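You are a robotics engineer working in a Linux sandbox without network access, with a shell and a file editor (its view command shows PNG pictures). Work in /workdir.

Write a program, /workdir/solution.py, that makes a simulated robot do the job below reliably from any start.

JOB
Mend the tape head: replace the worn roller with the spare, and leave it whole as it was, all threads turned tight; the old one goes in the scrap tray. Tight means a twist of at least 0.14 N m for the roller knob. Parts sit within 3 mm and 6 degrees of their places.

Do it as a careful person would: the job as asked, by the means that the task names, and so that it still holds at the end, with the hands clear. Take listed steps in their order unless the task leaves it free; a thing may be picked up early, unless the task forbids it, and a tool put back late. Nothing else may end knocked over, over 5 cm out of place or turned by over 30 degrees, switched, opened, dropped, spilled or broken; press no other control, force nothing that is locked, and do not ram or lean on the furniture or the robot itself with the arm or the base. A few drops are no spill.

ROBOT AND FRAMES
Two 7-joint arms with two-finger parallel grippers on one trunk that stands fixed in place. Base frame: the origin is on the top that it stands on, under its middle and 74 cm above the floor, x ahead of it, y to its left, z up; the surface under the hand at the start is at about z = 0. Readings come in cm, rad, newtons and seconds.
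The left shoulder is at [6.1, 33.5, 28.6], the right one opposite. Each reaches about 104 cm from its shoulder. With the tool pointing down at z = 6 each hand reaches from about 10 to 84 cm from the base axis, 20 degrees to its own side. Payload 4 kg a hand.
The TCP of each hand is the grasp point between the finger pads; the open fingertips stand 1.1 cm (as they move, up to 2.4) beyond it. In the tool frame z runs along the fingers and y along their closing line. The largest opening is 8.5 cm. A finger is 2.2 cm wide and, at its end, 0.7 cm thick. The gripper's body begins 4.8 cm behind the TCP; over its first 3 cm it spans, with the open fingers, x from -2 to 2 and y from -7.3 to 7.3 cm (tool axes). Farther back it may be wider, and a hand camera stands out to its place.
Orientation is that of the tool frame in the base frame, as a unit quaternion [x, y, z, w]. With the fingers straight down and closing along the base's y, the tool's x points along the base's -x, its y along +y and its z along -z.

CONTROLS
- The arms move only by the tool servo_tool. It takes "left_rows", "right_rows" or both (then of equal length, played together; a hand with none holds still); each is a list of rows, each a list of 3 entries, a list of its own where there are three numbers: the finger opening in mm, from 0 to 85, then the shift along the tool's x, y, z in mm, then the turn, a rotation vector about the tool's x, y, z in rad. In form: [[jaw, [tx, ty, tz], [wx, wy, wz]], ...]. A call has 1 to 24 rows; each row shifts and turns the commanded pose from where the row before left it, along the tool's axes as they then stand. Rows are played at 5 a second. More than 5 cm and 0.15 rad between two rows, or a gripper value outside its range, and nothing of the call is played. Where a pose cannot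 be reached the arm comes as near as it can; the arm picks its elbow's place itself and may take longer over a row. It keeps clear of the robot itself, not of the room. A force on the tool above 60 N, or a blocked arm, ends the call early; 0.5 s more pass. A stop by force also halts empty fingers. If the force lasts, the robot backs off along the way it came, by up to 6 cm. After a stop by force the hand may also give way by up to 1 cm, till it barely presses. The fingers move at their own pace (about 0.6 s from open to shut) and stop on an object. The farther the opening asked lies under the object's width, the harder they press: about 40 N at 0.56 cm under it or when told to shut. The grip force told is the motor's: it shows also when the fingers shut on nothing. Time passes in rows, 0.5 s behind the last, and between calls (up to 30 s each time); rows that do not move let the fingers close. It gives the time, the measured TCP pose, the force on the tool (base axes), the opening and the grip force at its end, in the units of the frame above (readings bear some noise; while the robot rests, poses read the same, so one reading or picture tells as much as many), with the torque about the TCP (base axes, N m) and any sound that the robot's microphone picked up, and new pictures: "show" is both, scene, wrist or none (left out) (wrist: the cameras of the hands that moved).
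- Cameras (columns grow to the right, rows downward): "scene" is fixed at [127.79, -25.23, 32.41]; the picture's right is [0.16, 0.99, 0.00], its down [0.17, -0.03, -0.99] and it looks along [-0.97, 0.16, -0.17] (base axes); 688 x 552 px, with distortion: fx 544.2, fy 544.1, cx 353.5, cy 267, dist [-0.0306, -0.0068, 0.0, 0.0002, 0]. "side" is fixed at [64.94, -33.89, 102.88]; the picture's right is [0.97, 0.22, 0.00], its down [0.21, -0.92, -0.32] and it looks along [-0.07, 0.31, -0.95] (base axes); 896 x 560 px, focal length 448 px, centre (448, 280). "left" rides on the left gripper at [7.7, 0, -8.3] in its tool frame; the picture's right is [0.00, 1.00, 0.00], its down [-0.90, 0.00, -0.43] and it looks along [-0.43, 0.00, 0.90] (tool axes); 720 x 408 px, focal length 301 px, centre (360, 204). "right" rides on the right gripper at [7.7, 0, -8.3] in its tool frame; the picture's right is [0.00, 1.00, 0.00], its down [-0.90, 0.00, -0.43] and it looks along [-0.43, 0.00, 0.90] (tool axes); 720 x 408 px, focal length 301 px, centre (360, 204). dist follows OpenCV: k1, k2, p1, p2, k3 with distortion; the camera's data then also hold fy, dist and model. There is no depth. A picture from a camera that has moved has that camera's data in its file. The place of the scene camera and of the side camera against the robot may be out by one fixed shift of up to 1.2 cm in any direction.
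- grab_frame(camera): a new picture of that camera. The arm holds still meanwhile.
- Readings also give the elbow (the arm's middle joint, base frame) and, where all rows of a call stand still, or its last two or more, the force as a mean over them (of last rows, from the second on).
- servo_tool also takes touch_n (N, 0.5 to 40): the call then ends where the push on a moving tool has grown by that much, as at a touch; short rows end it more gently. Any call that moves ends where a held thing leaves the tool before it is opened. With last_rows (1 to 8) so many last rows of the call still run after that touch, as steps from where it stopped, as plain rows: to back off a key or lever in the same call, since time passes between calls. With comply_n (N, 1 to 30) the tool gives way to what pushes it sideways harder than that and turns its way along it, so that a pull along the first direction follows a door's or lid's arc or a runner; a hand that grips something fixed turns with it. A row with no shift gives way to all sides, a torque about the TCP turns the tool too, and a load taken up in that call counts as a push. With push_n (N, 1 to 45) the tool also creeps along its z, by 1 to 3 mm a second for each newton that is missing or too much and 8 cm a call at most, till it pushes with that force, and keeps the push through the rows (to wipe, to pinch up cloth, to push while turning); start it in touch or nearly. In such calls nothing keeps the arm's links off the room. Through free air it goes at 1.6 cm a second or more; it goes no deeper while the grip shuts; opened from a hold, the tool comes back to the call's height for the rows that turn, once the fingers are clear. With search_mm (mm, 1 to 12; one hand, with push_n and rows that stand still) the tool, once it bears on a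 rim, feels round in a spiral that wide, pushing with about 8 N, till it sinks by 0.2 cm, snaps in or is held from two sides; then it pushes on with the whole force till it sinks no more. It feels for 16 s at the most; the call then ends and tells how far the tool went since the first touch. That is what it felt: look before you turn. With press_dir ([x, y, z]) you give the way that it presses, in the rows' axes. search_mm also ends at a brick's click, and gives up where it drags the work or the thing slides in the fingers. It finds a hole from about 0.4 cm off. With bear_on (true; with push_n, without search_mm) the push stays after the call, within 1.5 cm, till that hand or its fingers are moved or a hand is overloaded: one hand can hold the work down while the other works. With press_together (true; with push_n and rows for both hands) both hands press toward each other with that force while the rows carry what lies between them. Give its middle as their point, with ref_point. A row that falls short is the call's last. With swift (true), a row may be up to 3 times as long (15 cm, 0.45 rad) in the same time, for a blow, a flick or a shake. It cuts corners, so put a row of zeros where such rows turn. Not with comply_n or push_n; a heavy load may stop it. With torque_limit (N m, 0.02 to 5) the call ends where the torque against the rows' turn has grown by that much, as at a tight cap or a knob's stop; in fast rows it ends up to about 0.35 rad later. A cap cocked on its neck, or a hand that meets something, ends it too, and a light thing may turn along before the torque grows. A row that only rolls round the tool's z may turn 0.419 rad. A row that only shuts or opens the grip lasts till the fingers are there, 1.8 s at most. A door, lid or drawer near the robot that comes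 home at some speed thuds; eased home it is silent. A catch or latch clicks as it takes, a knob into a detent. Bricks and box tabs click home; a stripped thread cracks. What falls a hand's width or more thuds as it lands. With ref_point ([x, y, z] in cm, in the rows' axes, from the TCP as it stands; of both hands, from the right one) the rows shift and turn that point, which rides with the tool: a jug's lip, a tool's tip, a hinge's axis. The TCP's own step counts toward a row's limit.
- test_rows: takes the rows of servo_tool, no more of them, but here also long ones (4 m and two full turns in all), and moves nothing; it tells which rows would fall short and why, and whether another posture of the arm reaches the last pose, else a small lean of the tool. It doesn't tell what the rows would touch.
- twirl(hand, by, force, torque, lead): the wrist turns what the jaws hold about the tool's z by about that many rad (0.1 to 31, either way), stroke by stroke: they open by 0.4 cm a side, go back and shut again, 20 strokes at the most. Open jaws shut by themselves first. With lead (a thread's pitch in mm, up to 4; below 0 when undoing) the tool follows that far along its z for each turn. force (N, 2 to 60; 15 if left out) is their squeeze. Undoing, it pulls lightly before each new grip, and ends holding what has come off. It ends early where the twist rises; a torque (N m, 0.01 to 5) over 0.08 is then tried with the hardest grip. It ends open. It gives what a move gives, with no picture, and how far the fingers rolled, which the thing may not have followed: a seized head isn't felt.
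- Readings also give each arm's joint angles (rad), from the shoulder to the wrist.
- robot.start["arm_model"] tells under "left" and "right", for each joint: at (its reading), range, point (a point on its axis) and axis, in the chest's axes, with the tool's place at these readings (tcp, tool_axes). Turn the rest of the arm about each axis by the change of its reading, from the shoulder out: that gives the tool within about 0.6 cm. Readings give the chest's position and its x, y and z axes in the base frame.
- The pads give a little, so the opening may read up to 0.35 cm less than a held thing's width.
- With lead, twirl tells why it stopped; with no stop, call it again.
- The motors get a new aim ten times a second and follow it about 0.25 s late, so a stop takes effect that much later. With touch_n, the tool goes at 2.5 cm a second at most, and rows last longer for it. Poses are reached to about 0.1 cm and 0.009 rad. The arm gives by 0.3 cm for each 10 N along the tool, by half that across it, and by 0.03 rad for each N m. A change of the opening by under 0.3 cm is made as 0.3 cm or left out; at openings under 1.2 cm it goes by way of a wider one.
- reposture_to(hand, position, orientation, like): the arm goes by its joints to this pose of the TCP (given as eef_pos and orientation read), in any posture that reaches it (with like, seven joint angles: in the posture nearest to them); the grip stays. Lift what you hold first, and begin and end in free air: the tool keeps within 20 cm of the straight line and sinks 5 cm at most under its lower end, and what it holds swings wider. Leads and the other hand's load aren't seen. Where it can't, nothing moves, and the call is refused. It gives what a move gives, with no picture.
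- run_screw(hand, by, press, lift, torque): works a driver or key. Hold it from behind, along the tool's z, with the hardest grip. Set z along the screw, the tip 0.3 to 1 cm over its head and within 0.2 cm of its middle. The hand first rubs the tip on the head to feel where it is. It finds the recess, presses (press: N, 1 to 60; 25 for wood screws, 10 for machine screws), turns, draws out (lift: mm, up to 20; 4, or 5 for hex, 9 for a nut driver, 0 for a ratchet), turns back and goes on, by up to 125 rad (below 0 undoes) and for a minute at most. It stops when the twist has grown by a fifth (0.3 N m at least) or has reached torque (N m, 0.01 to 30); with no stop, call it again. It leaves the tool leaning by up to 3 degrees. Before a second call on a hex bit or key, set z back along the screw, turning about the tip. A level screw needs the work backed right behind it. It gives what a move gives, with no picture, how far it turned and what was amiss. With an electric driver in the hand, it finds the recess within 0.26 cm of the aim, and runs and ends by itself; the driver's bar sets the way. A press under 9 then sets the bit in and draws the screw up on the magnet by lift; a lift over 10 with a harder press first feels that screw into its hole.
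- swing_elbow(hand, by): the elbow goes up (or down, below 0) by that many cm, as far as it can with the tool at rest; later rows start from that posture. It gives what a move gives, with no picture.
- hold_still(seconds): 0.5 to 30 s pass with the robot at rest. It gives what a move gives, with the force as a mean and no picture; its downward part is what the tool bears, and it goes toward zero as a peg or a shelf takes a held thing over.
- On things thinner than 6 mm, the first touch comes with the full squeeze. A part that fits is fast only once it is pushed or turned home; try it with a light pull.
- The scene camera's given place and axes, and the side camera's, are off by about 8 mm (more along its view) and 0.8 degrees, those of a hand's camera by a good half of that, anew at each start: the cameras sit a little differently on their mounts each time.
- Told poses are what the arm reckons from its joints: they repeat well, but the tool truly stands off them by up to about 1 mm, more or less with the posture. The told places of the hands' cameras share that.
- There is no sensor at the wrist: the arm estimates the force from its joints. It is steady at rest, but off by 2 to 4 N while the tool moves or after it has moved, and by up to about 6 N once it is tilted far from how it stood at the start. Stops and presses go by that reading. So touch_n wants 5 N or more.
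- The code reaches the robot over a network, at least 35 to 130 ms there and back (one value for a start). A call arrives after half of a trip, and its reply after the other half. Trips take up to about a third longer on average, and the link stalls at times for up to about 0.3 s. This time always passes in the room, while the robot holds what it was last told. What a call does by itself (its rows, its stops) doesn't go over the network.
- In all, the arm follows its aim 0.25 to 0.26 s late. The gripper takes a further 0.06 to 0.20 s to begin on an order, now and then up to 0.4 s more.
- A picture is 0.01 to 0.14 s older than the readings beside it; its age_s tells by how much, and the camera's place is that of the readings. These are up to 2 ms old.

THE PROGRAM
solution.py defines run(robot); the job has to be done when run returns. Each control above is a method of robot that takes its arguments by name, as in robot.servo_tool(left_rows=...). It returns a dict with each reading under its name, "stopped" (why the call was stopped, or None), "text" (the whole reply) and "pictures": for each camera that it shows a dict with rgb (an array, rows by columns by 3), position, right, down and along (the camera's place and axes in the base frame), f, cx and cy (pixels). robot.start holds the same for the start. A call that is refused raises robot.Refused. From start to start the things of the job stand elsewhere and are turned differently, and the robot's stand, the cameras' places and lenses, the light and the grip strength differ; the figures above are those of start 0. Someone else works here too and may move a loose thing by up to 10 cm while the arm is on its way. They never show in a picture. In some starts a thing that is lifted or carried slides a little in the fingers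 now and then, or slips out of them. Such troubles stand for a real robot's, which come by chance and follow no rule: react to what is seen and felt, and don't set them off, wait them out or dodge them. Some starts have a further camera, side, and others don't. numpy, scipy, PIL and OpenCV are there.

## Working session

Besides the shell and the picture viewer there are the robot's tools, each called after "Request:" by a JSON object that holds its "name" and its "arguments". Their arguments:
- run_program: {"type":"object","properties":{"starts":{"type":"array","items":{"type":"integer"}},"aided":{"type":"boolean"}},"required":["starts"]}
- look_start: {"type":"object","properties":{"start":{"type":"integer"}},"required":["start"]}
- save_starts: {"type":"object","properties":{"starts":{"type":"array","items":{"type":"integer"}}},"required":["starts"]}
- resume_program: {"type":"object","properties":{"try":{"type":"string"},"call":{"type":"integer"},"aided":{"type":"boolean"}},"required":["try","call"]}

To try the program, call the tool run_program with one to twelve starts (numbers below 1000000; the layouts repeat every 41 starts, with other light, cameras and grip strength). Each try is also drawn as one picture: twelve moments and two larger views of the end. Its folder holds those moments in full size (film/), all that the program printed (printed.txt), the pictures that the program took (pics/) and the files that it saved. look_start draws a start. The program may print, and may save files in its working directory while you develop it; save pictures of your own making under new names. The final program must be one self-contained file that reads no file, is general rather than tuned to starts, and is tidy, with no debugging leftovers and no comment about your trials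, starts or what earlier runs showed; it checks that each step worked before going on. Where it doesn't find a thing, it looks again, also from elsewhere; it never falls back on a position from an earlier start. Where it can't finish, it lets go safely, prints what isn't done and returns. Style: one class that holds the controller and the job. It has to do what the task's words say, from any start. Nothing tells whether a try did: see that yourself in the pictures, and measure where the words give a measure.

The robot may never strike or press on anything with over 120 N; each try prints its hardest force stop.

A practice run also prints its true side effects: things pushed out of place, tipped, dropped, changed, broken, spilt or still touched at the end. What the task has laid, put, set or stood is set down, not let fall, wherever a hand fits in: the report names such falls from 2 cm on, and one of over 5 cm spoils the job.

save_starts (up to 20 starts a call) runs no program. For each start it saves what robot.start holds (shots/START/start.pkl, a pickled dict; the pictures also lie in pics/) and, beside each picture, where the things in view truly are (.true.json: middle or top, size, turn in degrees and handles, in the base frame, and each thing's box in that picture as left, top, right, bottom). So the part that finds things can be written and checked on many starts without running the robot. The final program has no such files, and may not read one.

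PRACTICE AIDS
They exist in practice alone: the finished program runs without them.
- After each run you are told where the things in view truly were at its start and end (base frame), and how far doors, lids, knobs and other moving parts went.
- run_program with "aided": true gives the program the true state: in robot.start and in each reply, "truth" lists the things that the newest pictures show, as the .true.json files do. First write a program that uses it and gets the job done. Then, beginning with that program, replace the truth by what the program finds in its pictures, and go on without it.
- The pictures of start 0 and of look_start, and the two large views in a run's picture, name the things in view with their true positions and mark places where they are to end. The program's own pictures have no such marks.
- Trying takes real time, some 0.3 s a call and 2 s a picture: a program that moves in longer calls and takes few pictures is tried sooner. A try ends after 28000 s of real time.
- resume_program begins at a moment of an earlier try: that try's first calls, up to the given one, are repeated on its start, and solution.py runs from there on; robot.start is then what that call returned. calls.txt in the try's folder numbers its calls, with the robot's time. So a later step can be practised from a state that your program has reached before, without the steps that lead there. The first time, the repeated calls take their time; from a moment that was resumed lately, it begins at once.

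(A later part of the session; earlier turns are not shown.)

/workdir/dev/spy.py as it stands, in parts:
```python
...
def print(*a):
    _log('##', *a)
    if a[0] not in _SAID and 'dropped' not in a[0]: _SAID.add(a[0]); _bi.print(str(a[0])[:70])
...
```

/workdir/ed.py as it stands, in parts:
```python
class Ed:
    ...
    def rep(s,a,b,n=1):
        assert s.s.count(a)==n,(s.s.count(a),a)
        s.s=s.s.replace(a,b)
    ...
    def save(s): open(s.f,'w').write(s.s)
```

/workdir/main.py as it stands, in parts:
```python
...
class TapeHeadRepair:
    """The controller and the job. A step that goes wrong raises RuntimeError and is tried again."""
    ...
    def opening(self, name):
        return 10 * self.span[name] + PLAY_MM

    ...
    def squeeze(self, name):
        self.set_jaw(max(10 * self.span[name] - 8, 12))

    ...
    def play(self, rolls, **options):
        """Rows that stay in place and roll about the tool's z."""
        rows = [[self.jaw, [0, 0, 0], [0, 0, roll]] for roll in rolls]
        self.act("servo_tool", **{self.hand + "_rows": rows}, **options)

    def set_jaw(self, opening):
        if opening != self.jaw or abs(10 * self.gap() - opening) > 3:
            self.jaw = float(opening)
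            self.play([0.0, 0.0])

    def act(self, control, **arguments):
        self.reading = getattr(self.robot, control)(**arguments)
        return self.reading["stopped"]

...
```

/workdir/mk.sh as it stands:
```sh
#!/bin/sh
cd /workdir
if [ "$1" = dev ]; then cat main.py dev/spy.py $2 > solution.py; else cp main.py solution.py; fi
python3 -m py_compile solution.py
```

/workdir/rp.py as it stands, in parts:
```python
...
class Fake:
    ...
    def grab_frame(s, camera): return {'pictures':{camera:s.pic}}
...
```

```bash
cd /workdir && ./mk.sh && python3 - <<'E'
import re
rows=[]
for l in open('runs/036_start860/log.txt'):
    m=re.search(r'Tz([-0-9.]+) g([0-9.]+)/([0-9.]+)',l)
    if m and 'snug_knob servo' in l.replace('>snug_knob','snug_knob').replace('dev_run',''):
        rows.append(m.groups())
        continue
    if rows:
        print('   Tz', ' '.join(r[0] for r in rows)); print('   gap', ' '.join(r[1] for r in rows)); print('   grip', rows[0][2], rows[-1][2]); rows=[]
    print(l.strip()[:330])
E
grep -h "snug_knob servo" runs/031_start1038/log.txt runs/031_start1085/log.txt runs/031_start1044/log.txt runs/030_start1033/log.txt runs/030_start1026/log.txt| grep -o "g[0-9.]*/[0-9.]*" | tr '\n' ' '
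```

```text
yaw [([58.5, 9.0, 7.8], 120.0)] start  -0.09, -0.4]
left_finger_gap: 4.22
left_finger_force: 0.1
left_joint angles: [0.22, 0.876, -0.407, 1.283, 0.353, 1.054, 1.227]
left_elbow: [37.5, 26.61, 55.72]
right_eef_pos: [28.19, -63.88, 42.0]
right_orientation: [0.89, -0.456, -0.001, -0.002]
right_wrist_force: [1.6, 0.2, 0.8]
right_mean force: [1.6, 0.24, 0.78]
right_torque: [0.11, 0.45, 0.0]
right_finger_gap: 8.51
right_finger_force: 0.0
right_joint angles: [-0.963, 0.164, -0.014, 1.316, 0.002, 1.665, 0.003]
right_elbow: [9.49, -38.88, 70.09]
chest position: [-0.01, -0.01, 28.57]
chest axes: [[1.0, 0.0, 0.0], [0.0, 1.0, 0.0], [0.0, 0.0, 1.0]]
fingers rolled: 8.482
strokes: 5
stopped: the twist at the wrist rose to the torque asked for
1 dev_run hold_ secon=2.0 t618 p[58.51,8.98,9.42] F[-0.7,-0.2,0.9] Tz-0.4 g4.22/0.1 q[-0.4,0.4,1.1,1.2,1.2]
2 dev_run>snug_knob>straddle_knob servo left_=14 t621 p[58.58,8.97,9.56] F[0.0,-0.9,0.8] Tz-0.28 g4.51/0.1 q[-0.0,0.0,1.0,-0.0,-0.0]
3 dev_run>snug_knob>straddle_knob>settle>move servo left_=1 t622 p[58.42,8.94,9.46] F[0.5,-0.5,0.9] Tz-0.25 g4.51/0.1 q[-0.0,0.0,1.0,-0.0,-0.0]
4 dev_run>snug_knob>straddle_knob>settle>move servo left_=1 t623 p[58.49,9.05,9.55] F[0.6,-0.6,0.7] Tz-0.32 g4.51/0.2 q[-0.0,0.0,1.0,-0.0,0.0]
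5 dev_run>snug_knob>squeeze>set_jaw servo left_=2 t625 p[58.48,9.0,9.57] F[0.5,-1.0,0.8] Tz-0.36 g2.89/29.8 q[-0.0,0.0,1.0,-0.0,0.0]
   Tz 0.07 0.05 0.03 0.02 0.06 -0.06 -0.08 -0.16 -0.07 -0.22 0.01 0.12 0.2 0.25 0.24 0.16 0.06 0.02 0.03 -0.04 -0.08 -0.07 -0.02 -0.03 -0.05 -0.07 -0.22 0.01 0.09 0.15
   gap 2.89 2.89 2.89 2.89 2.89 2.89 2.89 2.89 2.85 2.85 2.85 2.81 2.81 2.81 2.85 2.85 2.89 2.89 2.89 2.89 2.89 2.89 2.89 2.89 2.89 2.85 2.85 2.85 2.81 2.81
   grip 29.6 28.2
36 dev_run>snug_knob>set_jaw servo left_=2 t649 p[58.58,9.02,9.54] F[-0.3,-0.2,0.8] Tz-0.23 g4.44/0.0 q[-0.3,0.2,1.0,0.7,0.6]
snug_knob 0.12
ROUND 0 0.1225 [([58.5, 9.0, 7.8], 120.0)]
37 dev_run>straddle_knob servo left_=9 t652 p[58.47,8.94,9.52] F[-0.2,-0.7,0.2] Tz-0.17 g4.44/0.0 q[-0.0,0.0,1.0,-0.0,0.1]
38 dev_run twirl by=13.0 lead=1.0 torqu=0.3 t664 p[58.52,8.92,9.53] F[-0.1,-1.3,0.4] Tz-0.38 g4.29/0.1 q[-0.1,0.1,1.0,0.1,0.2] STOP the twist at the wrist rose to the torque asked for fingers rolled: 0.017 | strokes: 2
after twirl [([58.5, 9.0, 7.8], 121.0)]
39 dev_run hold_ secon=2.0 t666 p[58.52,8.92,9.52] F[0.0,-1.3,0.4] Tz-0.37 g4.29/0.1 q[-0.1,0.1,1.0,0.1,0.2]
40 dev_run>snug_knob>straddle_knob servo left_=3 t668 p[58.57,8.99,9.49] F[-0.1,-0.8,1.6] Tz-0.18 g4.55/0.0 q[-0.0,0.0,1.0,-0.0,-0.0]
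41 dev_run>snug_knob>squeeze>set_jaw servo left_=2 t669 p[58.55,8.95,9.51] F[-0.2,-0.9,1.7] Tz-0.19 g2.89/29.6 q[-0.0,0.0,1.0,-0.0,0.0]
   Tz 0.08 0.07 0.01 0.18 0.17 0.04 0.06 0.1 -0.02 0.0 0.12 0.01 0.2 0.24 0.31 0.02 -0.04 -0.05 0.01 0.02 -0.15 -0.13 -0.09 -0.16 -0.18 -0.13 -0.18 -0.08 0.02 0.09
   gap 2.89 2.89 2.89 2.89 2.89 2.89 2.89 2.85 2.85 2.85 2.81 2.81 2.81 2.81 2.85 2.85 2.89 2.89 2.89 2.89 2.89 2.89 2.89 2.89 2.89 2.85 2.85 2.85 2.81 2.81
   grip 29.2 27.7
72 dev_run>snug_knob>set_jaw servo left_=2 t695 p[58.52,8.94,9.43] F[-0.6,-0.9,0.7] Tz-0.29 g4.48/0.0 q[-0.3,0.2,1.0,0.7,0.6]
snug_knob 0.15
ROUND 1 0.14772077938642147 [([58.5, 9.0, 7.8], 120.0)]
73 dev_run>straddle_knob servo left_=9 t698 p[58.49,8.96,9.49] F[1.1,0.2,0.5] Tz-0.33 g4.48/0.2 q[-0.0,0.0,1.0,-0.0,0.1]
74 dev_run twirl by=13.0 lead=1.0 torqu=0.3 t710 p[58.47,8.98,9.42] F[0.1,-0.1,0.9] Tz-0.17 g4.37/0.1 q[-0.1,0.1,1.0,0.1,0.0] STOP the twist at the wrist rose to the torque asked for fingers rolled: 0.017 | strokes: 2
after twirl [([58.5, 9.0, 7.8], 124.0)]
75 dev_run hold_ secon=2.0 t712 p[58.47,8.98,9.42] F[0.1,0.0,1.0] Tz-0.17 g4.37/0.1 q[-0.1,0.1,1.0,0.1,0.0]
76 dev_run>snug_knob>straddle_knob servo left_=3 t713 p[58.54,9.02,9.55] F[0.1,-0.6,0.7] Tz-0.14 g4.37/0.0 q[-0.0,0.0,1.0,-0.0,0.1]
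77 dev_run>snug_knob>squeeze>set_jaw servo left_=2 t715 p[58.54,8.97,9.54] F[-0.1,-0.6,0.6] Tz-0.15 g2.89/29.1 q[-0.1,0.0,1.0,-0.0,0.1]
   Tz 0.09 -0.03 0.15 0.11 0.15 0.03 -0.03 -0.07 -0.09 -0.06 0.07 0.16 0.25 0.34 0.4 0.25 0.3 0.27 0.18 0.11 0.06 0.06 -0.05 -0.02 -0.04 -0.16 -0.14 -0.19 -0.08 0.0
   gap 2.89 2.89 2.89 2.89 2.89 2.89 2.89 2.85 2.85 2.85 2.81 2.81 2.81 2.81 2.85 2.85 2.89 2.89 2.89 2.89 2.89 2.89 2.89 2.89 2.89 2.85 2.85 2.81 2.81 2.81
   grip 29.6 27.2
108 dev_run>snug_knob>set_jaw servo left_=2 t742 p[58.49,8.97,9.49] F[0.0,-0.1,0.3] Tz-0.4 g4.48/0.1 q[-0.3,0.2,1.0,0.7,0.6]
snug_knob 0.24
ROUND 2 0.24272077938642145 [([58.5, 9.0, 7.8], 120.0)]
109 dev_run>straddle_knob servo left_=9 t744 p[58.48,8.93,9.57] F[-0.1,-0.4,0.2] Tz-0.19 g4.51/0.0 q[-0.1,0.0,1.0,-0.0,0.1]
110 dev_run>straddle_knob>settle>move servo left_=1 t745 p[58.57,9.07,9.42] F[-0.3,-0.9,0.1] Tz-0.26 g4.48/0.0 q[-0.1,0.0,1.0,-0.0,-0.0]
111 dev_run>straddle_knob>settle>move servo left_=1 t746 p[58.46,8.95,9.52] F[-0.2,-0.9,0.7] Tz-0.33 g4.51/0.1 q[-0.0,0.0,1.0,-0.0,0.0]
112 dev_run twirl by=13.0 lead=1.0 torqu=0.3 t758 p[58.45,8.97,9.49] F[-0.8,-0.8,0.8] Tz-0.21 g4.29/0.1 q[-0.1,0.1,1.0,0.1,0.1] STOP the twist at the wrist rose to the torque asked for fingers rolled: 0.035 | strokes: 2
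after twirl [([58.5, 9.0, 7.8], 122.0)]
113 dev_run hold_ secon=2.0 t760 p[58.45,8.97,9.49] F[-0.7,-0.8,0.8] Tz-0.18 g4.29/0.1 q[-0.1,0.1,1.0,0.1,0.1]
114 dev_run>snug_knob>straddle_knob servo left_=2 t762 p[58.56,8.98,9.46] F[-0.4,-0.9,0.9] Tz-0.07 g4.55/0.1 q[-0.0,0.0,1.0,-0.0,0.0]
115 dev_run>snug_knob>squeeze>set_jaw servo left_=2 t764 p[58.55,8.95,9.47] F[-0.3,-1.1,0.9] Tz-0.11 g2.89/29.6 q[-0.0,0.0,1.0,-0.0,0.0]
   Tz 0.14 0.08 0.19 0.13 -0.03 0.0 -0.15 -0.04 -0.07 -0.06 -0.02 0.06 0.15 0.25 0.33 0.21 0.21 0.27 0.18 0.1 0.13 -0.03 0.08 0.07 0.06 -0.06 -0.16 0.01 0.11 0.2
   gap 2.89 2.89 2.89 2.89 2.89 2.89 2.89 2.85 2.85 2.85 2.81 2.81 2.81 2.81 2.85 2.85 2.89 2.89 2.89 2.89 2.89 2.89 2.89 2.89 2.89 2.85 2.85 2.81 2.81 2.81
   grip 29.6 27.0
146 dev_run>snug_knob>set_jaw servo left_=2 t791 p[58.57,8.88,9.31] F[0.0,0.2,0.8] Tz-0.3 g4.48/0.1 q[-0.3,0.2,1.0,0.7,0.6]
snug_knob 0.17
ROUND 3 0.165 [([58.5, 9.0, 7.8], 120.0)]
147 dev_run>straddle_knob servo left_=9 t793 p[58.53,9.01,9.67] F[0.2,-0.2,1.1] Tz-0.25 g4.48/0.0 q[-0.1,0.0,1.0,-0.0,0.0]
148 dev_run>straddle_knob>settle>move servo left_=1 t794 p[58.49,9.09,9.46] F[-0.4,0.5,1.1] Tz-0.24 g4.48/0.1 q[-0.1,0.0,1.0,-0.0,0.1]
149 dev_run>straddle_knob>settle>move servo left_=1 t795 p[58.52,8.93,9.51] F[0.1,0.4,0.5] Tz-0.24 g4.48/0.0 q[-0.0,0.1,1.0,-0.0,0.1]
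150 dev_run twirl by=13.0 lead=1.0 torqu=0.3 t806 p[58.55,8.94,9.41] F[0.6,0.1,0.5] Tz-0.38 g4.25/0.1 q[-0.1,0.1,1.0,0.1,0.0] STOP the twist at the wrist rose to the torque asked for fingers rolled: 0.017 | strokes: 2
after twirl [([58.5, 9.0, 7.8], 122.0)]
axle [58.51, 8.98, 0.0] mount [0.0, 0.0, 0.0, 0.0, 0.0, 0.0]
g2.8/21.7 g2.8/21.3 g2.8/22.2 g2.8/21.5 g2.83/22.4 g2.83/21.9 g2.87/22.9 g2.87/22.9 g2.87/23.1 g2.87/23.1 g2.87/22.9 g2.87/22.9 g2.87/22.9 g2.87/22.6 g2.87/22.1 g2.83/22.5 g2.83/21.7 g2.83/21.1 g2.8/21.4 g2.8/21.2 g2.8/21.4 g2.83/22.0 g2.83/21.9 g2.83/22.1 g2.87/22.3 g2.87/22.8 g2.87/23.4 g2.87/22.6 g2.87/23.0 g2.87/23.0 g2.88/40.4 g2.84/39.3 g2.84/39.4 g2.81/39.0 g2.81/38.1 g2.81/38.7 g2.86/32.2 g2.86/32.0 g2.79/32.6 g2.79/31.6 g2.79/31.8 g2.79/32.0 g2.86/31.7 g2.86/32.8 g2.89/33.2 g2.89/33.0 g2.89/34.1 g2.89/33.9 g2.89/33.9 g2.89/34.1 g2.89/33.3 g2.89/32.6 g2.89/33.1 g2.86/32.2 g2.86/32.0 g2.86/31.6 g2.79/31.3 g2.79/31.6 g2.79/31.6 g2.86/31.4 g2.86/32.2 g2.86/32.8 g2.89/32.8 g2.89/33.7 g2.89/33.6 g2.89/33.6 g2.79/25.9 g2.79/26.0 g2.79/26.0 g2.79/26.0 g2.83/25.4 g2.83/26.4 g2.83/26.2 g2.88/26.7 g2.88/26.9 g2.88/27.2 g2.88/27.3 g2.88/27.6 g2.88/26.9 g2.88/26.6 g2.88/26.8 g2.88/26.4 g2.83/26.4 g2.83/25.8 g2.79/25.7 g2.79/25.5 g2.79/25.4 g2.79/25.5 g2.83/25.8 g2.83/25.9 g2.88/26.5 g2.88/27.0 g2.88/27.1 g2.88/27.4 g2.88/27.4 g2.88/27.3 g2.81/43.5 g2.81/43.6 g2.85/44.6 g2.85/44.4 
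```

```bash
cd /workdir && python3 - <<'E'
import re,glob,numpy as np
out=[];pairs=[]
for f in sorted(glob.glob('runs/02[3-9]_*/log.txt')+glob.glob('runs/03[01]_*/log.txt')):
    z=[];t=[]
    for l in open(f):
        m=re.search(r' t(\d+) p.*Tz([-0-9.]+) g([0-9.]+)/([0-9.]+)',l)
        if m and 'fit_knob' in l and ('straddle' in l or ' twirl ' in l or 'snug_knob>set_jaw' in l) and float(m[3])>3.6 and float(m[4])<1:
            z.append(float(m[2])); t.append(float(m[1]))
    if len(z)>=6:
        z=np.array(z); out.append((f[5:-8],z.mean(),z.std(ddof=1),len(z)))
        for i in range(len(z)):
            for j in range(i): pairs.append((t[i]-t[j],(z[i]-z[j])**2/2))
m=np.array([o[1] for o in out]); print(len(out),'zero: mean',m.mean().round(3),'sd',m.std().round(3),'min',m.min().round(2),'max',m.max().round(2),'within sd',np.mean([o[2] for o in out]).round(3))
for o in sorted(out,key=lambda o:o[1])[:6]+sorted(out,key=lambda o:o[1])[-6:]: print(o[0],round(o[1],2),round(o[2],2),o[3])
p=np.array(pairs)
for a,b in ((0,1.5),(1.5,2.5),(2.5,4.5),(4.5,8),(8,20),(20,70),(70,300)):
    s=(p[:,0]>=a)&(p[:,0]<b); print(a,b,s.sum(),np.sqrt(p[s,1].mean()).round(3))
E
grep -n "TWIST_DOUBT\|TIGHT" main.py; cat ed.py
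```

```text
98 zero: mean -0.006 sd 0.091 min -0.22 max 0.25 within sd 0.071
030_start1033 -0.22 0.08 8
026_start137 -0.2 0.07 11
026_start160 -0.18 0.11 9
028_start1002 -0.17 0.11 8
024_start119 -0.15 0.05 10
031_start1038 -0.14 0.05 12
027_start167 0.14 0.04 9
025_start123 0.15 0.1 11
024_start90 0.16 0.07 8
023_start71 0.23 0.06 10
030_start1025 0.23 0.09 11
023_start61 0.25 0.09 8
0 1.5 198 0.057
1.5 2.5 194 0.072
2.5 4.5 144 0.071
4.5 8 149 0.077
8 20 164 0.078
20 70 1825 0.077
70 300 1687 0.075
39:TIGHT, TWIST_DOUBT = 0.14, 0.18
271:        if twist < TIGHT:
299:        while len(twists) < 30 and borne < 2 * TIGHT and self.grips("knob"):
302:            borne = max(borne, *(np.mean(last) - TWIST_DOUBT / np.sqrt(len(last))
class Ed:
    def __init__(s,f='main.py'): s.f=f; s.s=open(f).read()
    def rep(s,a,b,n=1):
        assert s.s.count(a)==n,(s.s.count(a),a)
        s.s=s.s.replace(a,b)
    def between(s,a,b,new):
        assert s.s.count(a)==1,(s.s.count(a),a)
        i=s.s.index(a); k=s.s.index(b,i)
        s.s=s.s[:i]+new+s.s[k:]
    def save(s): open(s.f,'w').write(s.s)
```

```bash
cd /workdir && cp main.py dev/main_v11.py && python3 - <<'E'
from ed import Ed
e=Ed()
e.rep('''        self.straddle_knob()
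        self.squeeze("knob")
        twists, borne = [], 0.0
''','''        self.straddle_knob()
        zero = self.idle_twist()
        self.squeeze("knob")
        twists, borne = [], 0.0
''')
e.rep('''            twists.append(self.reading[self.hand + "_torque"][2])
''','''            twists.append(self.twist() - zero)
''')
e.rep('''    def straddle_knob(self):
''','''    def idle_twist(self):
        """What the twist reads, on average, while the open fingers touch nothing."""
        twists = []
        for _ in range(10):
            self.act("hold_still", seconds=1.5)
            twists.append(self.twist())
        return np.mean(twists)

    def straddle_knob(self):
''')
e.rep('''    def pose(self):
''','''    def twist(self):
        return self.reading[self.hand + "_torque"][2]

    def pose(self):
''')
e.save()
E
cat > dev/tightcheck.py <<'E'

_fit = TapeHeadRepair.fit_knob
_idle = TapeHeadRepair.idle_twist
def _idle2(self):
    z = _idle(self); _bi.print('zero', round(z, 2)); return z
TapeHeadRepair.idle_twist = _idle2
def fit_knob(self):
    _fit(self)
    def yaw():
        o = self.robot.r.grab_frame(camera=self.hand)
        return [t.get('yaw') for t in o.get('truth') or [] if t['name'] == 'roller knob' and np.hypot(*(np.array(t['centre']) - self.axle)[:2]) < 2]
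    before = yaw()
    self.straddle_knob(); self.squeeze("knob")
    for _ in range(3): self.play([0.03] * 10)
    self.set_jaw(self.opening("knob"))
    _bi.print('knob angle as left', before, 'after 0.9 rad more of the fingers', yaw())
TapeHeadRepair.fit_knob = fit_knob
E
./mk.sh dev dev/tightcheck.py && diff dev/main_v11.py main.py
```

```text
296a297
>         zero = self.idle_twist()
301c302
<             twists.append(self.reading[self.hand + "_torque"][2])
---
>             twists.append(self.twist() - zero)
306a308,315
>     def idle_twist(self):
>         """What the twist reads, on average, while the open fingers touch nothing."""
>         twists = []
>         for _ in range(10):
>             self.act("hold_still", seconds=1.5)
>             twists.append(self.twist())
>         return np.mean(twists)
> 
1150a1160,1162
> 
>     def twist(self):
>         return self.reading[self.hand + "_torque"][2]
```

Request:
{"name": "run_program", "arguments": {"starts": [860,61,71,1025,90,123,167,1033,137,160,1038,1044], "aided": true}}

```text
start 860: the program ran to its end; ended at 684 s after 245 calls; force stops 0; side effects: none; picture: runs/037_start860/film.png
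truly, at the start (base frame, cm): spare middle [43.3, 20.1, 2.5], turned -160.0 degrees; wiping roller middle [41.5, 9.0, 4.3], turned 180.0 degrees; roller knob middle [58.5, 9.0, 7.8], turned 180.0 degrees; roller knob middle [41.5, 9.0, 7.8], turned 180.0 degrees; worn roller middle [58.5, 9.0, 4.3], turned 180.0 degrees; scrap tray top [75.9, 16.3, 0.4], turned -158.0 degrees; tape head leaflet middle [58.9, -19.7, 13.3], turned -174.0 degrees
truly, at the end (base frame, cm): spare middle [58.5, 9.0, 4.3], turned -166.0 degrees; wiping roller middle [41.5, 9.0, 4.3], turned 180.0 degrees; roller knob middle [58.5, 9.0, 7.8], turned 122.0 degrees; roller knob middle [41.5, 9.0, 7.8], turned 180.0 degrees; worn roller middle [76.0, 17.1, 2.9], turned -174.0 degrees; scrap tray top [75.9, 16.3, 0.4], turned -158.0 degrees
zero -0.32
The knob held a twist of at least 0.38 N m.
knob angle as left [122.0] after 0.9 rad more of the fingers [122.0]
The tape head is mended.

start 61: the program ran to its end; ended at 704 s after 248 calls; force stops 0; side effects: none; picture: runs/037_start61/film.png
truly, at the start (base frame, cm): spare middle [53.2, -0.1, 2.5], turned 133.0 degrees; wiping roller middle [54.8, 13.8, 4.3], turned 45.0 degrees; roller knob middle [42.8, 1.8, 7.8], turned 45.0 degrees; roller knob middle [54.8, 13.8, 7.8], turned 45.0 degrees; worn roller middle [42.8, 1.8, 4.3], turned 45.0 degrees; scrap tray top [38.1, -10.8, 0.4], turned 58.0 degrees; tape head leaflet middle [34.5, 32.2, 13.3], turned 45.0 degrees; scrap tray middle [38.1, -10.8, 1.5], turned 58.0 degrees
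truly, at the end (base frame, cm): spare middle [42.8, 1.8, 4.3], turned 136.0 degrees; wiping roller middle [54.8, 13.8, 4.3], turned 45.0 degrees; roller knob middle [42.8, 1.8, 7.8], turned -6.0 degrees; roller knob middle [54.8, 13.8, 7.8], turned 45.0 degrees; worn roller middle [38.0, -11.0, 2.9], turned 31.0 degrees; scrap tray top [38.1, -10.8, 0.4], turned 58.0 degrees
zero 0.25
The knob held a twist of at least 0.31 N m.
knob angle as left [-6.0] after 0.9 rad more of the fingers [-6.0]
The tape head is mended.

start 71: the program ran to its end; ended at 709 s after 259 calls; force stops 0; side effects: none; picture: runs/037_start71/film.png
truly, at the start (base frame, cm): spare middle [73.9, 6.0, 2.5], turned 30.0 degrees; wiping roller middle [68.5, -9.0, 4.3], turned 0.0 degrees; roller knob middle [51.5, -9.0, 7.8], turned 0.0 degrees; roller knob middle [68.5, -9.0, 7.8], turned 0.0 degrees; worn roller middle [51.5, -9.0, 4.3], turned 0.0 degrees; scrap tray top [27.4, 2.3, 0.4], turned 35.0 degrees; scrap tray middle [27.4, 2.3, 1.5], turned 35.0 degrees; tape head leaflet middle [63.9, 28.4, 13.3], turned -9.0 degrees
truly, at the end (base frame, cm): spare middle [51.6, -9.0, 4.3], turned 38.0 degrees; wiping roller middle [68.5, -9.0, 4.3], turned 0.0 degrees; roller knob middle [51.5, -9.0, 7.8], turned -52.0 degrees; roller knob middle [68.5, -9.0, 7.8], turned 0.0 degrees; worn roller middle [27.0, 1.7, 2.9], turned 49.0 degrees; scrap tray top [27.4, 2.3, 0.4], turned 35.0 degrees
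zero 0.04
The knob held a twist of at least 0.32 N m.
knob angle as left [-52.0] after 0.9 rad more of the fingers [-52.0]
The tape head is mended.

start 1025: the program ran to its end; ended at 664 s after 249 calls; force stops 0; side effects: none; picture: runs/037_start1025/film.png
truly, at the start (base frame, cm): spare middle [59.8, -21.2, 2.5], turned 30.0 degrees; wiping roller middle [58.5, -9.0, 4.3], turned 0.0 degrees; roller knob middle [41.5, -9.0, 7.8], turned 0.0 degrees; roller knob middle [58.5, -9.0, 7.8], turned 0.0 degrees; worn roller middle [41.5, -9.0, 4.3], turned 0.0 degrees; scrap tray top [19.8, 1.0, 0.4], turned 29.0 degrees; tape head leaflet middle [53.6, 25.3, 13.3], turned 11.0 degrees; scrap tray middle [19.8, 1.0, 1.5], turned 29.0 degrees
truly, at the end (base frame, cm): spare middle [41.5, -9.0, 4.3], turned 50.0 degrees; wiping roller middle [58.5, -9.0, 4.3], turned 0.0 degrees; roller knob middle [41.5, -9.0, 7.8], turned -47.0 degrees; roller knob middle [58.5, -9.0, 7.8], turned 0.0 degrees; worn roller middle [20.0, 0.9, 2.9], turned 40.0 degrees; scrap tray top [19.8, 1.0, 0.4], turned 29.0 degrees
zero 0.19
The knob held a twist of at least 0.30 N m.
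knob angle as left [-47.0] after 0.9 rad more of the fingers [-47.0]
The tape head is mended.

start 90: the program ran to its end; ended at 707 s after 239 calls; force stops 0; side effects: none; picture: runs/037_start90/film.png
truly, at the start (base frame, cm): spare middle [76.0, -6.5, 2.5], turned -90.0 degrees; wiping roller middle [68.5, -9.0, 4.3], turned 0.0 degrees; roller knob middle [51.5, -9.0, 7.8], turned 0.0 degrees; roller knob middle [68.5, -9.0, 7.8], turned 0.0 degrees; worn roller middle [51.5, -9.0, 4.3], turned 0.0 degrees; scrap tray top [26.4, -1.6, 0.4], turned -8.0 degrees; tape head leaflet middle [57.1, 21.2, 13.3], turned -14.0 degrees; scrap tray middle [26.4, -1.6, 1.5], turned -8.0 degrees
truly, at the end (base frame, cm): spare middle [51.5, -9.1, 4.3], turned -77.0 degrees; wiping roller middle [68.5, -9.0, 4.3], turned 0.0 degrees; roller knob middle [51.5, -9.0, 7.8], turned -67.0 degrees; roller knob middle [68.5, -9.0, 7.8], turned 0.0 degrees; worn roller middle [26.1, -1.9, 2.9], turned 34.0 degrees; scrap tray top [26.4, -1.6, 0.4], turned -8.0 degrees
zero 0.18
The knob held a twist of at least 0.33 N m.
knob angle as left [-67.0] after 0.9 rad more of the fingers [-67.0]
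The tape head is mended.

start 123: the program ran to its end; ended at 678 s after 238 calls; force stops 0; side effects: none; picture: runs/037_start123/film.png
truly, at the start (base frame, cm): spare middle [59.8, -21.2, 2.5], turned 30.0 degrees; wiping roller middle [58.5, -9.0, 4.3], turned 0.0 degrees; roller knob middle [41.5, -9.0, 7.8], turned 0.0 degrees; roller knob middle [58.5, -9.0, 7.8], turned 0.0 degrees; worn roller middle [41.5, -9.0, 4.3], turned 0.0 degrees; scrap tray top [19.8, 1.0, 0.4], turned 29.0 degrees; tape head leaflet middle [53.6, 25.3, 13.3], turned 11.0 degrees
truly, at the end (base frame, cm): spare middle [41.5, -9.0, 4.3], turned 52.0 degrees; wiping roller middle [58.5, -9.0, 4.3], turned 0.0 degrees; roller knob middle [41.5, -9.0, 7.8], turned -47.0 degrees; roller knob middle [58.5, -9.0, 7.8], turned 0.0 degrees; worn roller middle [20.0, 0.9, 2.9], turned 39.0 degrees; scrap tray top [19.8, 1.0, 0.4], turned 29.0 degrees
zero 0.29
The knob held a twist of at least 0.31 N m.
knob angle as left [-47.0] after 0.9 rad more of the fingers [-47.0]
The tape head is mended.

start 167: the program ran to its end; ended at 710 s after 254 calls; force stops 0; side effects: none; picture: runs/037_start167/film.png
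truly, at the start (base frame, cm): spare middle [64.3, -16.1, 2.5], turned 7.0 degrees; wiping roller middle [73.5, -14.0, 4.3], turned 0.0 degrees; roller knob middle [56.5, -14.0, 7.8], turned 0.0 degrees; roller knob middle [73.5, -14.0, 7.8], turned 0.0 degrees; worn roller middle [56.5, -14.0, 4.3], turned 0.0 degrees; scrap tray top [39.8, -4.2, 0.4], turned -17.0 degrees; scrap tray middle [39.8, -4.2, 1.5], turned -17.0 degrees; tape head leaflet middle [69.2, 22.7, 13.3], turned 4.0 degrees
truly, at the end (base frame, cm): spare middle [56.5, -14.0, 4.3], turned 36.0 degrees; wiping roller middle [73.5, -14.0, 4.3], turned 0.0 degrees; roller knob middle [56.5, -14.0, 7.8], turned -49.0 degrees; roller knob middle [73.5, -14.0, 7.8], turned 0.0 degrees; worn roller middle [38.8, -4.1, 2.9], turned 20.0 degrees; scrap tray top [39.8, -4.2, 0.4], turned -17.0 degrees
zero 0.12
The knob held a twist of at least 0.34 N m.
knob angle as left [-49.0] after 0.9 rad more of the fingers [-49.0]
The tape head is mended.

start 1033: the program ran to its end; ended at 733 s after 291 calls; force stops 0; side effects: none; picture: runs/037_start1033/film.png
truly, at the start (base frame, cm): spare middle [76.0, -6.5, 2.5], turned -90.0 degrees; wiping roller middle [68.5, -9.0, 4.3], turned 0.0 degrees; roller knob middle [51.5, -9.0, 7.8], turned 0.0 degrees; roller knob middle [68.5, -9.0, 7.8], turned 0.0 degrees; worn roller middle [51.5, -9.0, 4.3], turned 0.0 degrees; scrap tray top [26.4, -1.6, 0.4], turned -8.0 degrees; tape head leaflet middle [57.1, 21.2, 13.3], turned -14.0 degrees; scrap tray middle [26.4, -1.6, 1.5], turned -8.0 degrees
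truly, at the end (base frame, cm): spare middle [51.6, -9.0, 4.3], turned -78.0 degrees; wiping roller middle [68.5, -9.0, 4.3], turned 0.0 degrees; roller knob middle [51.5, -9.0, 7.8], turned -52.0 degrees; roller knob middle [68.5, -9.0, 7.8], turned 0.0 degrees; worn roller middle [26.1, -2.0, 2.9], turned 33.0 degrees; scrap tray top [26.4, -1.6, 0.4], turned -8.0 degrees
zero -0.36
The knob held a twist of at least 0.40 N m.
knob angle as left [-52.0] after 0.9 rad more of the fingers [-52.0]
The tape head is mended.

start 137: the program ran to its end; ended at 752 s after 252 calls; force stops 0; side effects: none; picture: runs/037_start137/film.png
truly, at the start (base frame, cm): spare middle [68.6, 6.1, 2.5], turned -130.0 degrees; wiping roller middle [68.5, -9.0, 4.3], turned 0.0 degrees; roller knob middle [51.5, -9.0, 7.8], turned 0.0 degrees; roller knob middle [68.5, -9.0, 7.8], turned 0.0 degrees; worn roller middle [51.5, -9.0, 4.3], turned 0.0 degrees; scrap tray top [26.5, -6.1, 0.4], turned 24.0 degrees; tape head leaflet middle [59.4, 25.5, 13.3], turned -12.0 degrees; scrap tray middle [26.5, -6.1, 1.5], turned 24.0 degrees
truly, at the end (base frame, cm): spare middle [51.5, -9.0, 4.3], turned -101.0 degrees; wiping roller middle [68.5, -9.0, 4.3], turned 0.0 degrees; roller knob middle [51.5, -9.0, 7.8], turned -53.0 degrees; roller knob middle [68.5, -9.0, 7.8], turned 0.0 degrees; worn roller middle [26.0, -7.0, 2.9], turned 36.0 degrees; scrap tray top [26.5, -6.1, 0.4], turned 24.0 degrees
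zero -0.17
The knob held a twist of at least 0.34 N m.
knob angle as left [-53.0] after 0.9 rad more of the fingers [-53.0]
The tape head is mended.

start 160: the program ran to its end; ended at 692 s after 246 calls; force stops 0; side effects: none; picture: runs/037_start160/film.png
truly, at the start (base frame, cm): spare middle [55.5, -21.0, 2.5], turned -7.0 degrees; wiping roller middle [68.5, -14.0, 4.3], turned 0.0 degrees; roller knob middle [51.5, -14.0, 7.8], turned 0.0 degrees; roller knob middle [68.5, -14.0, 7.8], turned 0.0 degrees; worn roller middle [51.5, -14.0, 4.3], turned 0.0 degrees; scrap tray top [36.3, -2.2, 0.4], turned 19.0 degrees; scrap tray middle [36.3, -2.2, 1.5], turned 19.0 degrees; tape head leaflet middle [71.8, 21.4, 13.3], turned -2.0 degrees
truly, at the end (base frame, cm): spare middle [51.5, -14.0, 4.3], turned 25.0 degrees; wiping roller middle [68.5, -14.0, 4.3], turned 0.0 degrees; roller knob middle [51.5, -14.0, 7.8], turned -76.0 degrees; roller knob middle [68.5, -14.0, 7.8], turned 0.0 degrees; worn roller middle [36.0, -3.1, 2.9], turned 28.0 degrees; scrap tray top [36.3, -2.2, 0.4], turned 19.0 degrees
zero -0.11
The knob held a twist of at least 0.32 N m.
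knob angle as left [-76.0] after 0.9 rad more of the fingers [-76.0]
The tape head is mended.

start 1038: the program ran to its end; ended at 708 s after 233 calls; force stops 0; side effects: none; picture: runs/037_start1038/film.png
truly, at the start (base frame, cm): spare middle [45.3, 8.9, 2.5], turned 15.0 degrees; wiping roller middle [51.5, 9.0, 4.3], turned 180.0 degrees; roller knob middle [68.5, 9.0, 7.8], turned 180.0 degrees; roller knob middle [51.5, 9.0, 7.8], turned 180.0 degrees; worn roller middle [68.5, 9.0, 4.3], turned 180.0 degrees; scrap tray top [88.5, -1.8, 0.4], turned 172.0 degrees; tape head leaflet middle [67.7, -27.2, 13.3], turned 167.0 degrees
truly, at the end (base frame, cm): spare middle [68.5, 8.9, 4.3], turned 26.0 degrees; wiping roller middle [51.5, 9.0, 4.3], turned 180.0 degrees; roller knob middle [68.5, 9.0, 7.8], turned -100.0 degrees; roller knob middle [51.5, 9.0, 7.8], turned 180.0 degrees; worn roller middle [88.9, -2.0, 2.9], turned 144.0 degrees; scrap tray top [88.5, -1.8, 0.4], turned 172.0 degrees
zero -0.09
The knob held a twist of at least 0.30 N m.
knob angle as left [-100.0] after 0.9 rad more of the fingers [-100.0]
The tape head is mended.

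start 1044: the program ran to its end; ended at 720 s after 269 calls; force stops 0; side effects: none; picture: runs/037_start1044/film.png
truly, at the start (base frame, cm): spare middle [7.7, -11.0, 2.5], turned -47.0 degrees; wiping roller middle [21.0, -8.5, 4.3], turned -90.0 degrees; roller knob middle [21.0, 8.5, 7.8], turned -90.0 degrees; roller knob middle [21.0, -8.5, 7.8], turned -90.0 degrees; worn roller middle [21.0, 8.5, 4.3], turned -90.0 degrees; scrap tray top [22.7, 26.4, 0.4], turned -92.0 degrees; tape head leaflet middle [50.6, -6.0, 13.3], turned -105.0 degrees; scrap tray middle [22.7, 26.4, 1.5], turned -92.0 degrees
truly, at the end (base frame, cm): spare middle [21.0, 8.5, 4.3], turned -51.0 degrees; wiping roller middle [21.0, -8.5, 4.3], turned -90.0 degrees; roller knob middle [21.0, 8.5, 7.8], turned -131.0 degrees; roller knob middle [21.0, -8.5, 7.8], turned -90.0 degrees; worn roller middle [22.1, 26.2, 2.9], turned -109.0 degrees; scrap tray top [22.7, 26.5, 0.4], turned -92.0 degrees; tape head leaflet middle [50.6, -6.0, 13.3], turned -105.0 degrees
zero -0.06
The knob held a twist of at least 0.34 N m.
knob angle as left [-131.0] after 0.9 rad more of the fingers [-131.0]
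The tape head is mended.
```

```bash
cd /workdir && ./mk.sh && cmp main.py solution.py && echo same && awk 'length>120' solution.py | wc -l && sed -n 293,316p solution.py
```

```text
same
0

    def snug_knob(self):
        """Turns the knob against its stop in small steps; returns the twist that it bore, less the reading's doubt."""
        self.straddle_knob()
        zero = self.idle_twist()
        self.squeeze("knob")
        twists, borne = [], 0.0
        while len(twists) < 30 and borne < 2 * TIGHT and self.grips("knob"):
            self.play([0.03])
            twists.append(self.twist() - zero)
            borne = max(borne, *(np.mean(last) - TWIST_DOUBT / np.sqrt(len(last))
                                 for last in (twists[-2:], twists[-4:])))
        self.set_jaw(self.opening("knob"))
        return borne

    def idle_twist(self):
        """What the twist reads, on average, while the open fingers touch nothing."""
        twists = []
        for _ in range(10):
            self.act("hold_still", seconds=1.5)
            twists.append(self.twist())
        return np.mean(twists)

    def straddle_knob(self):
```

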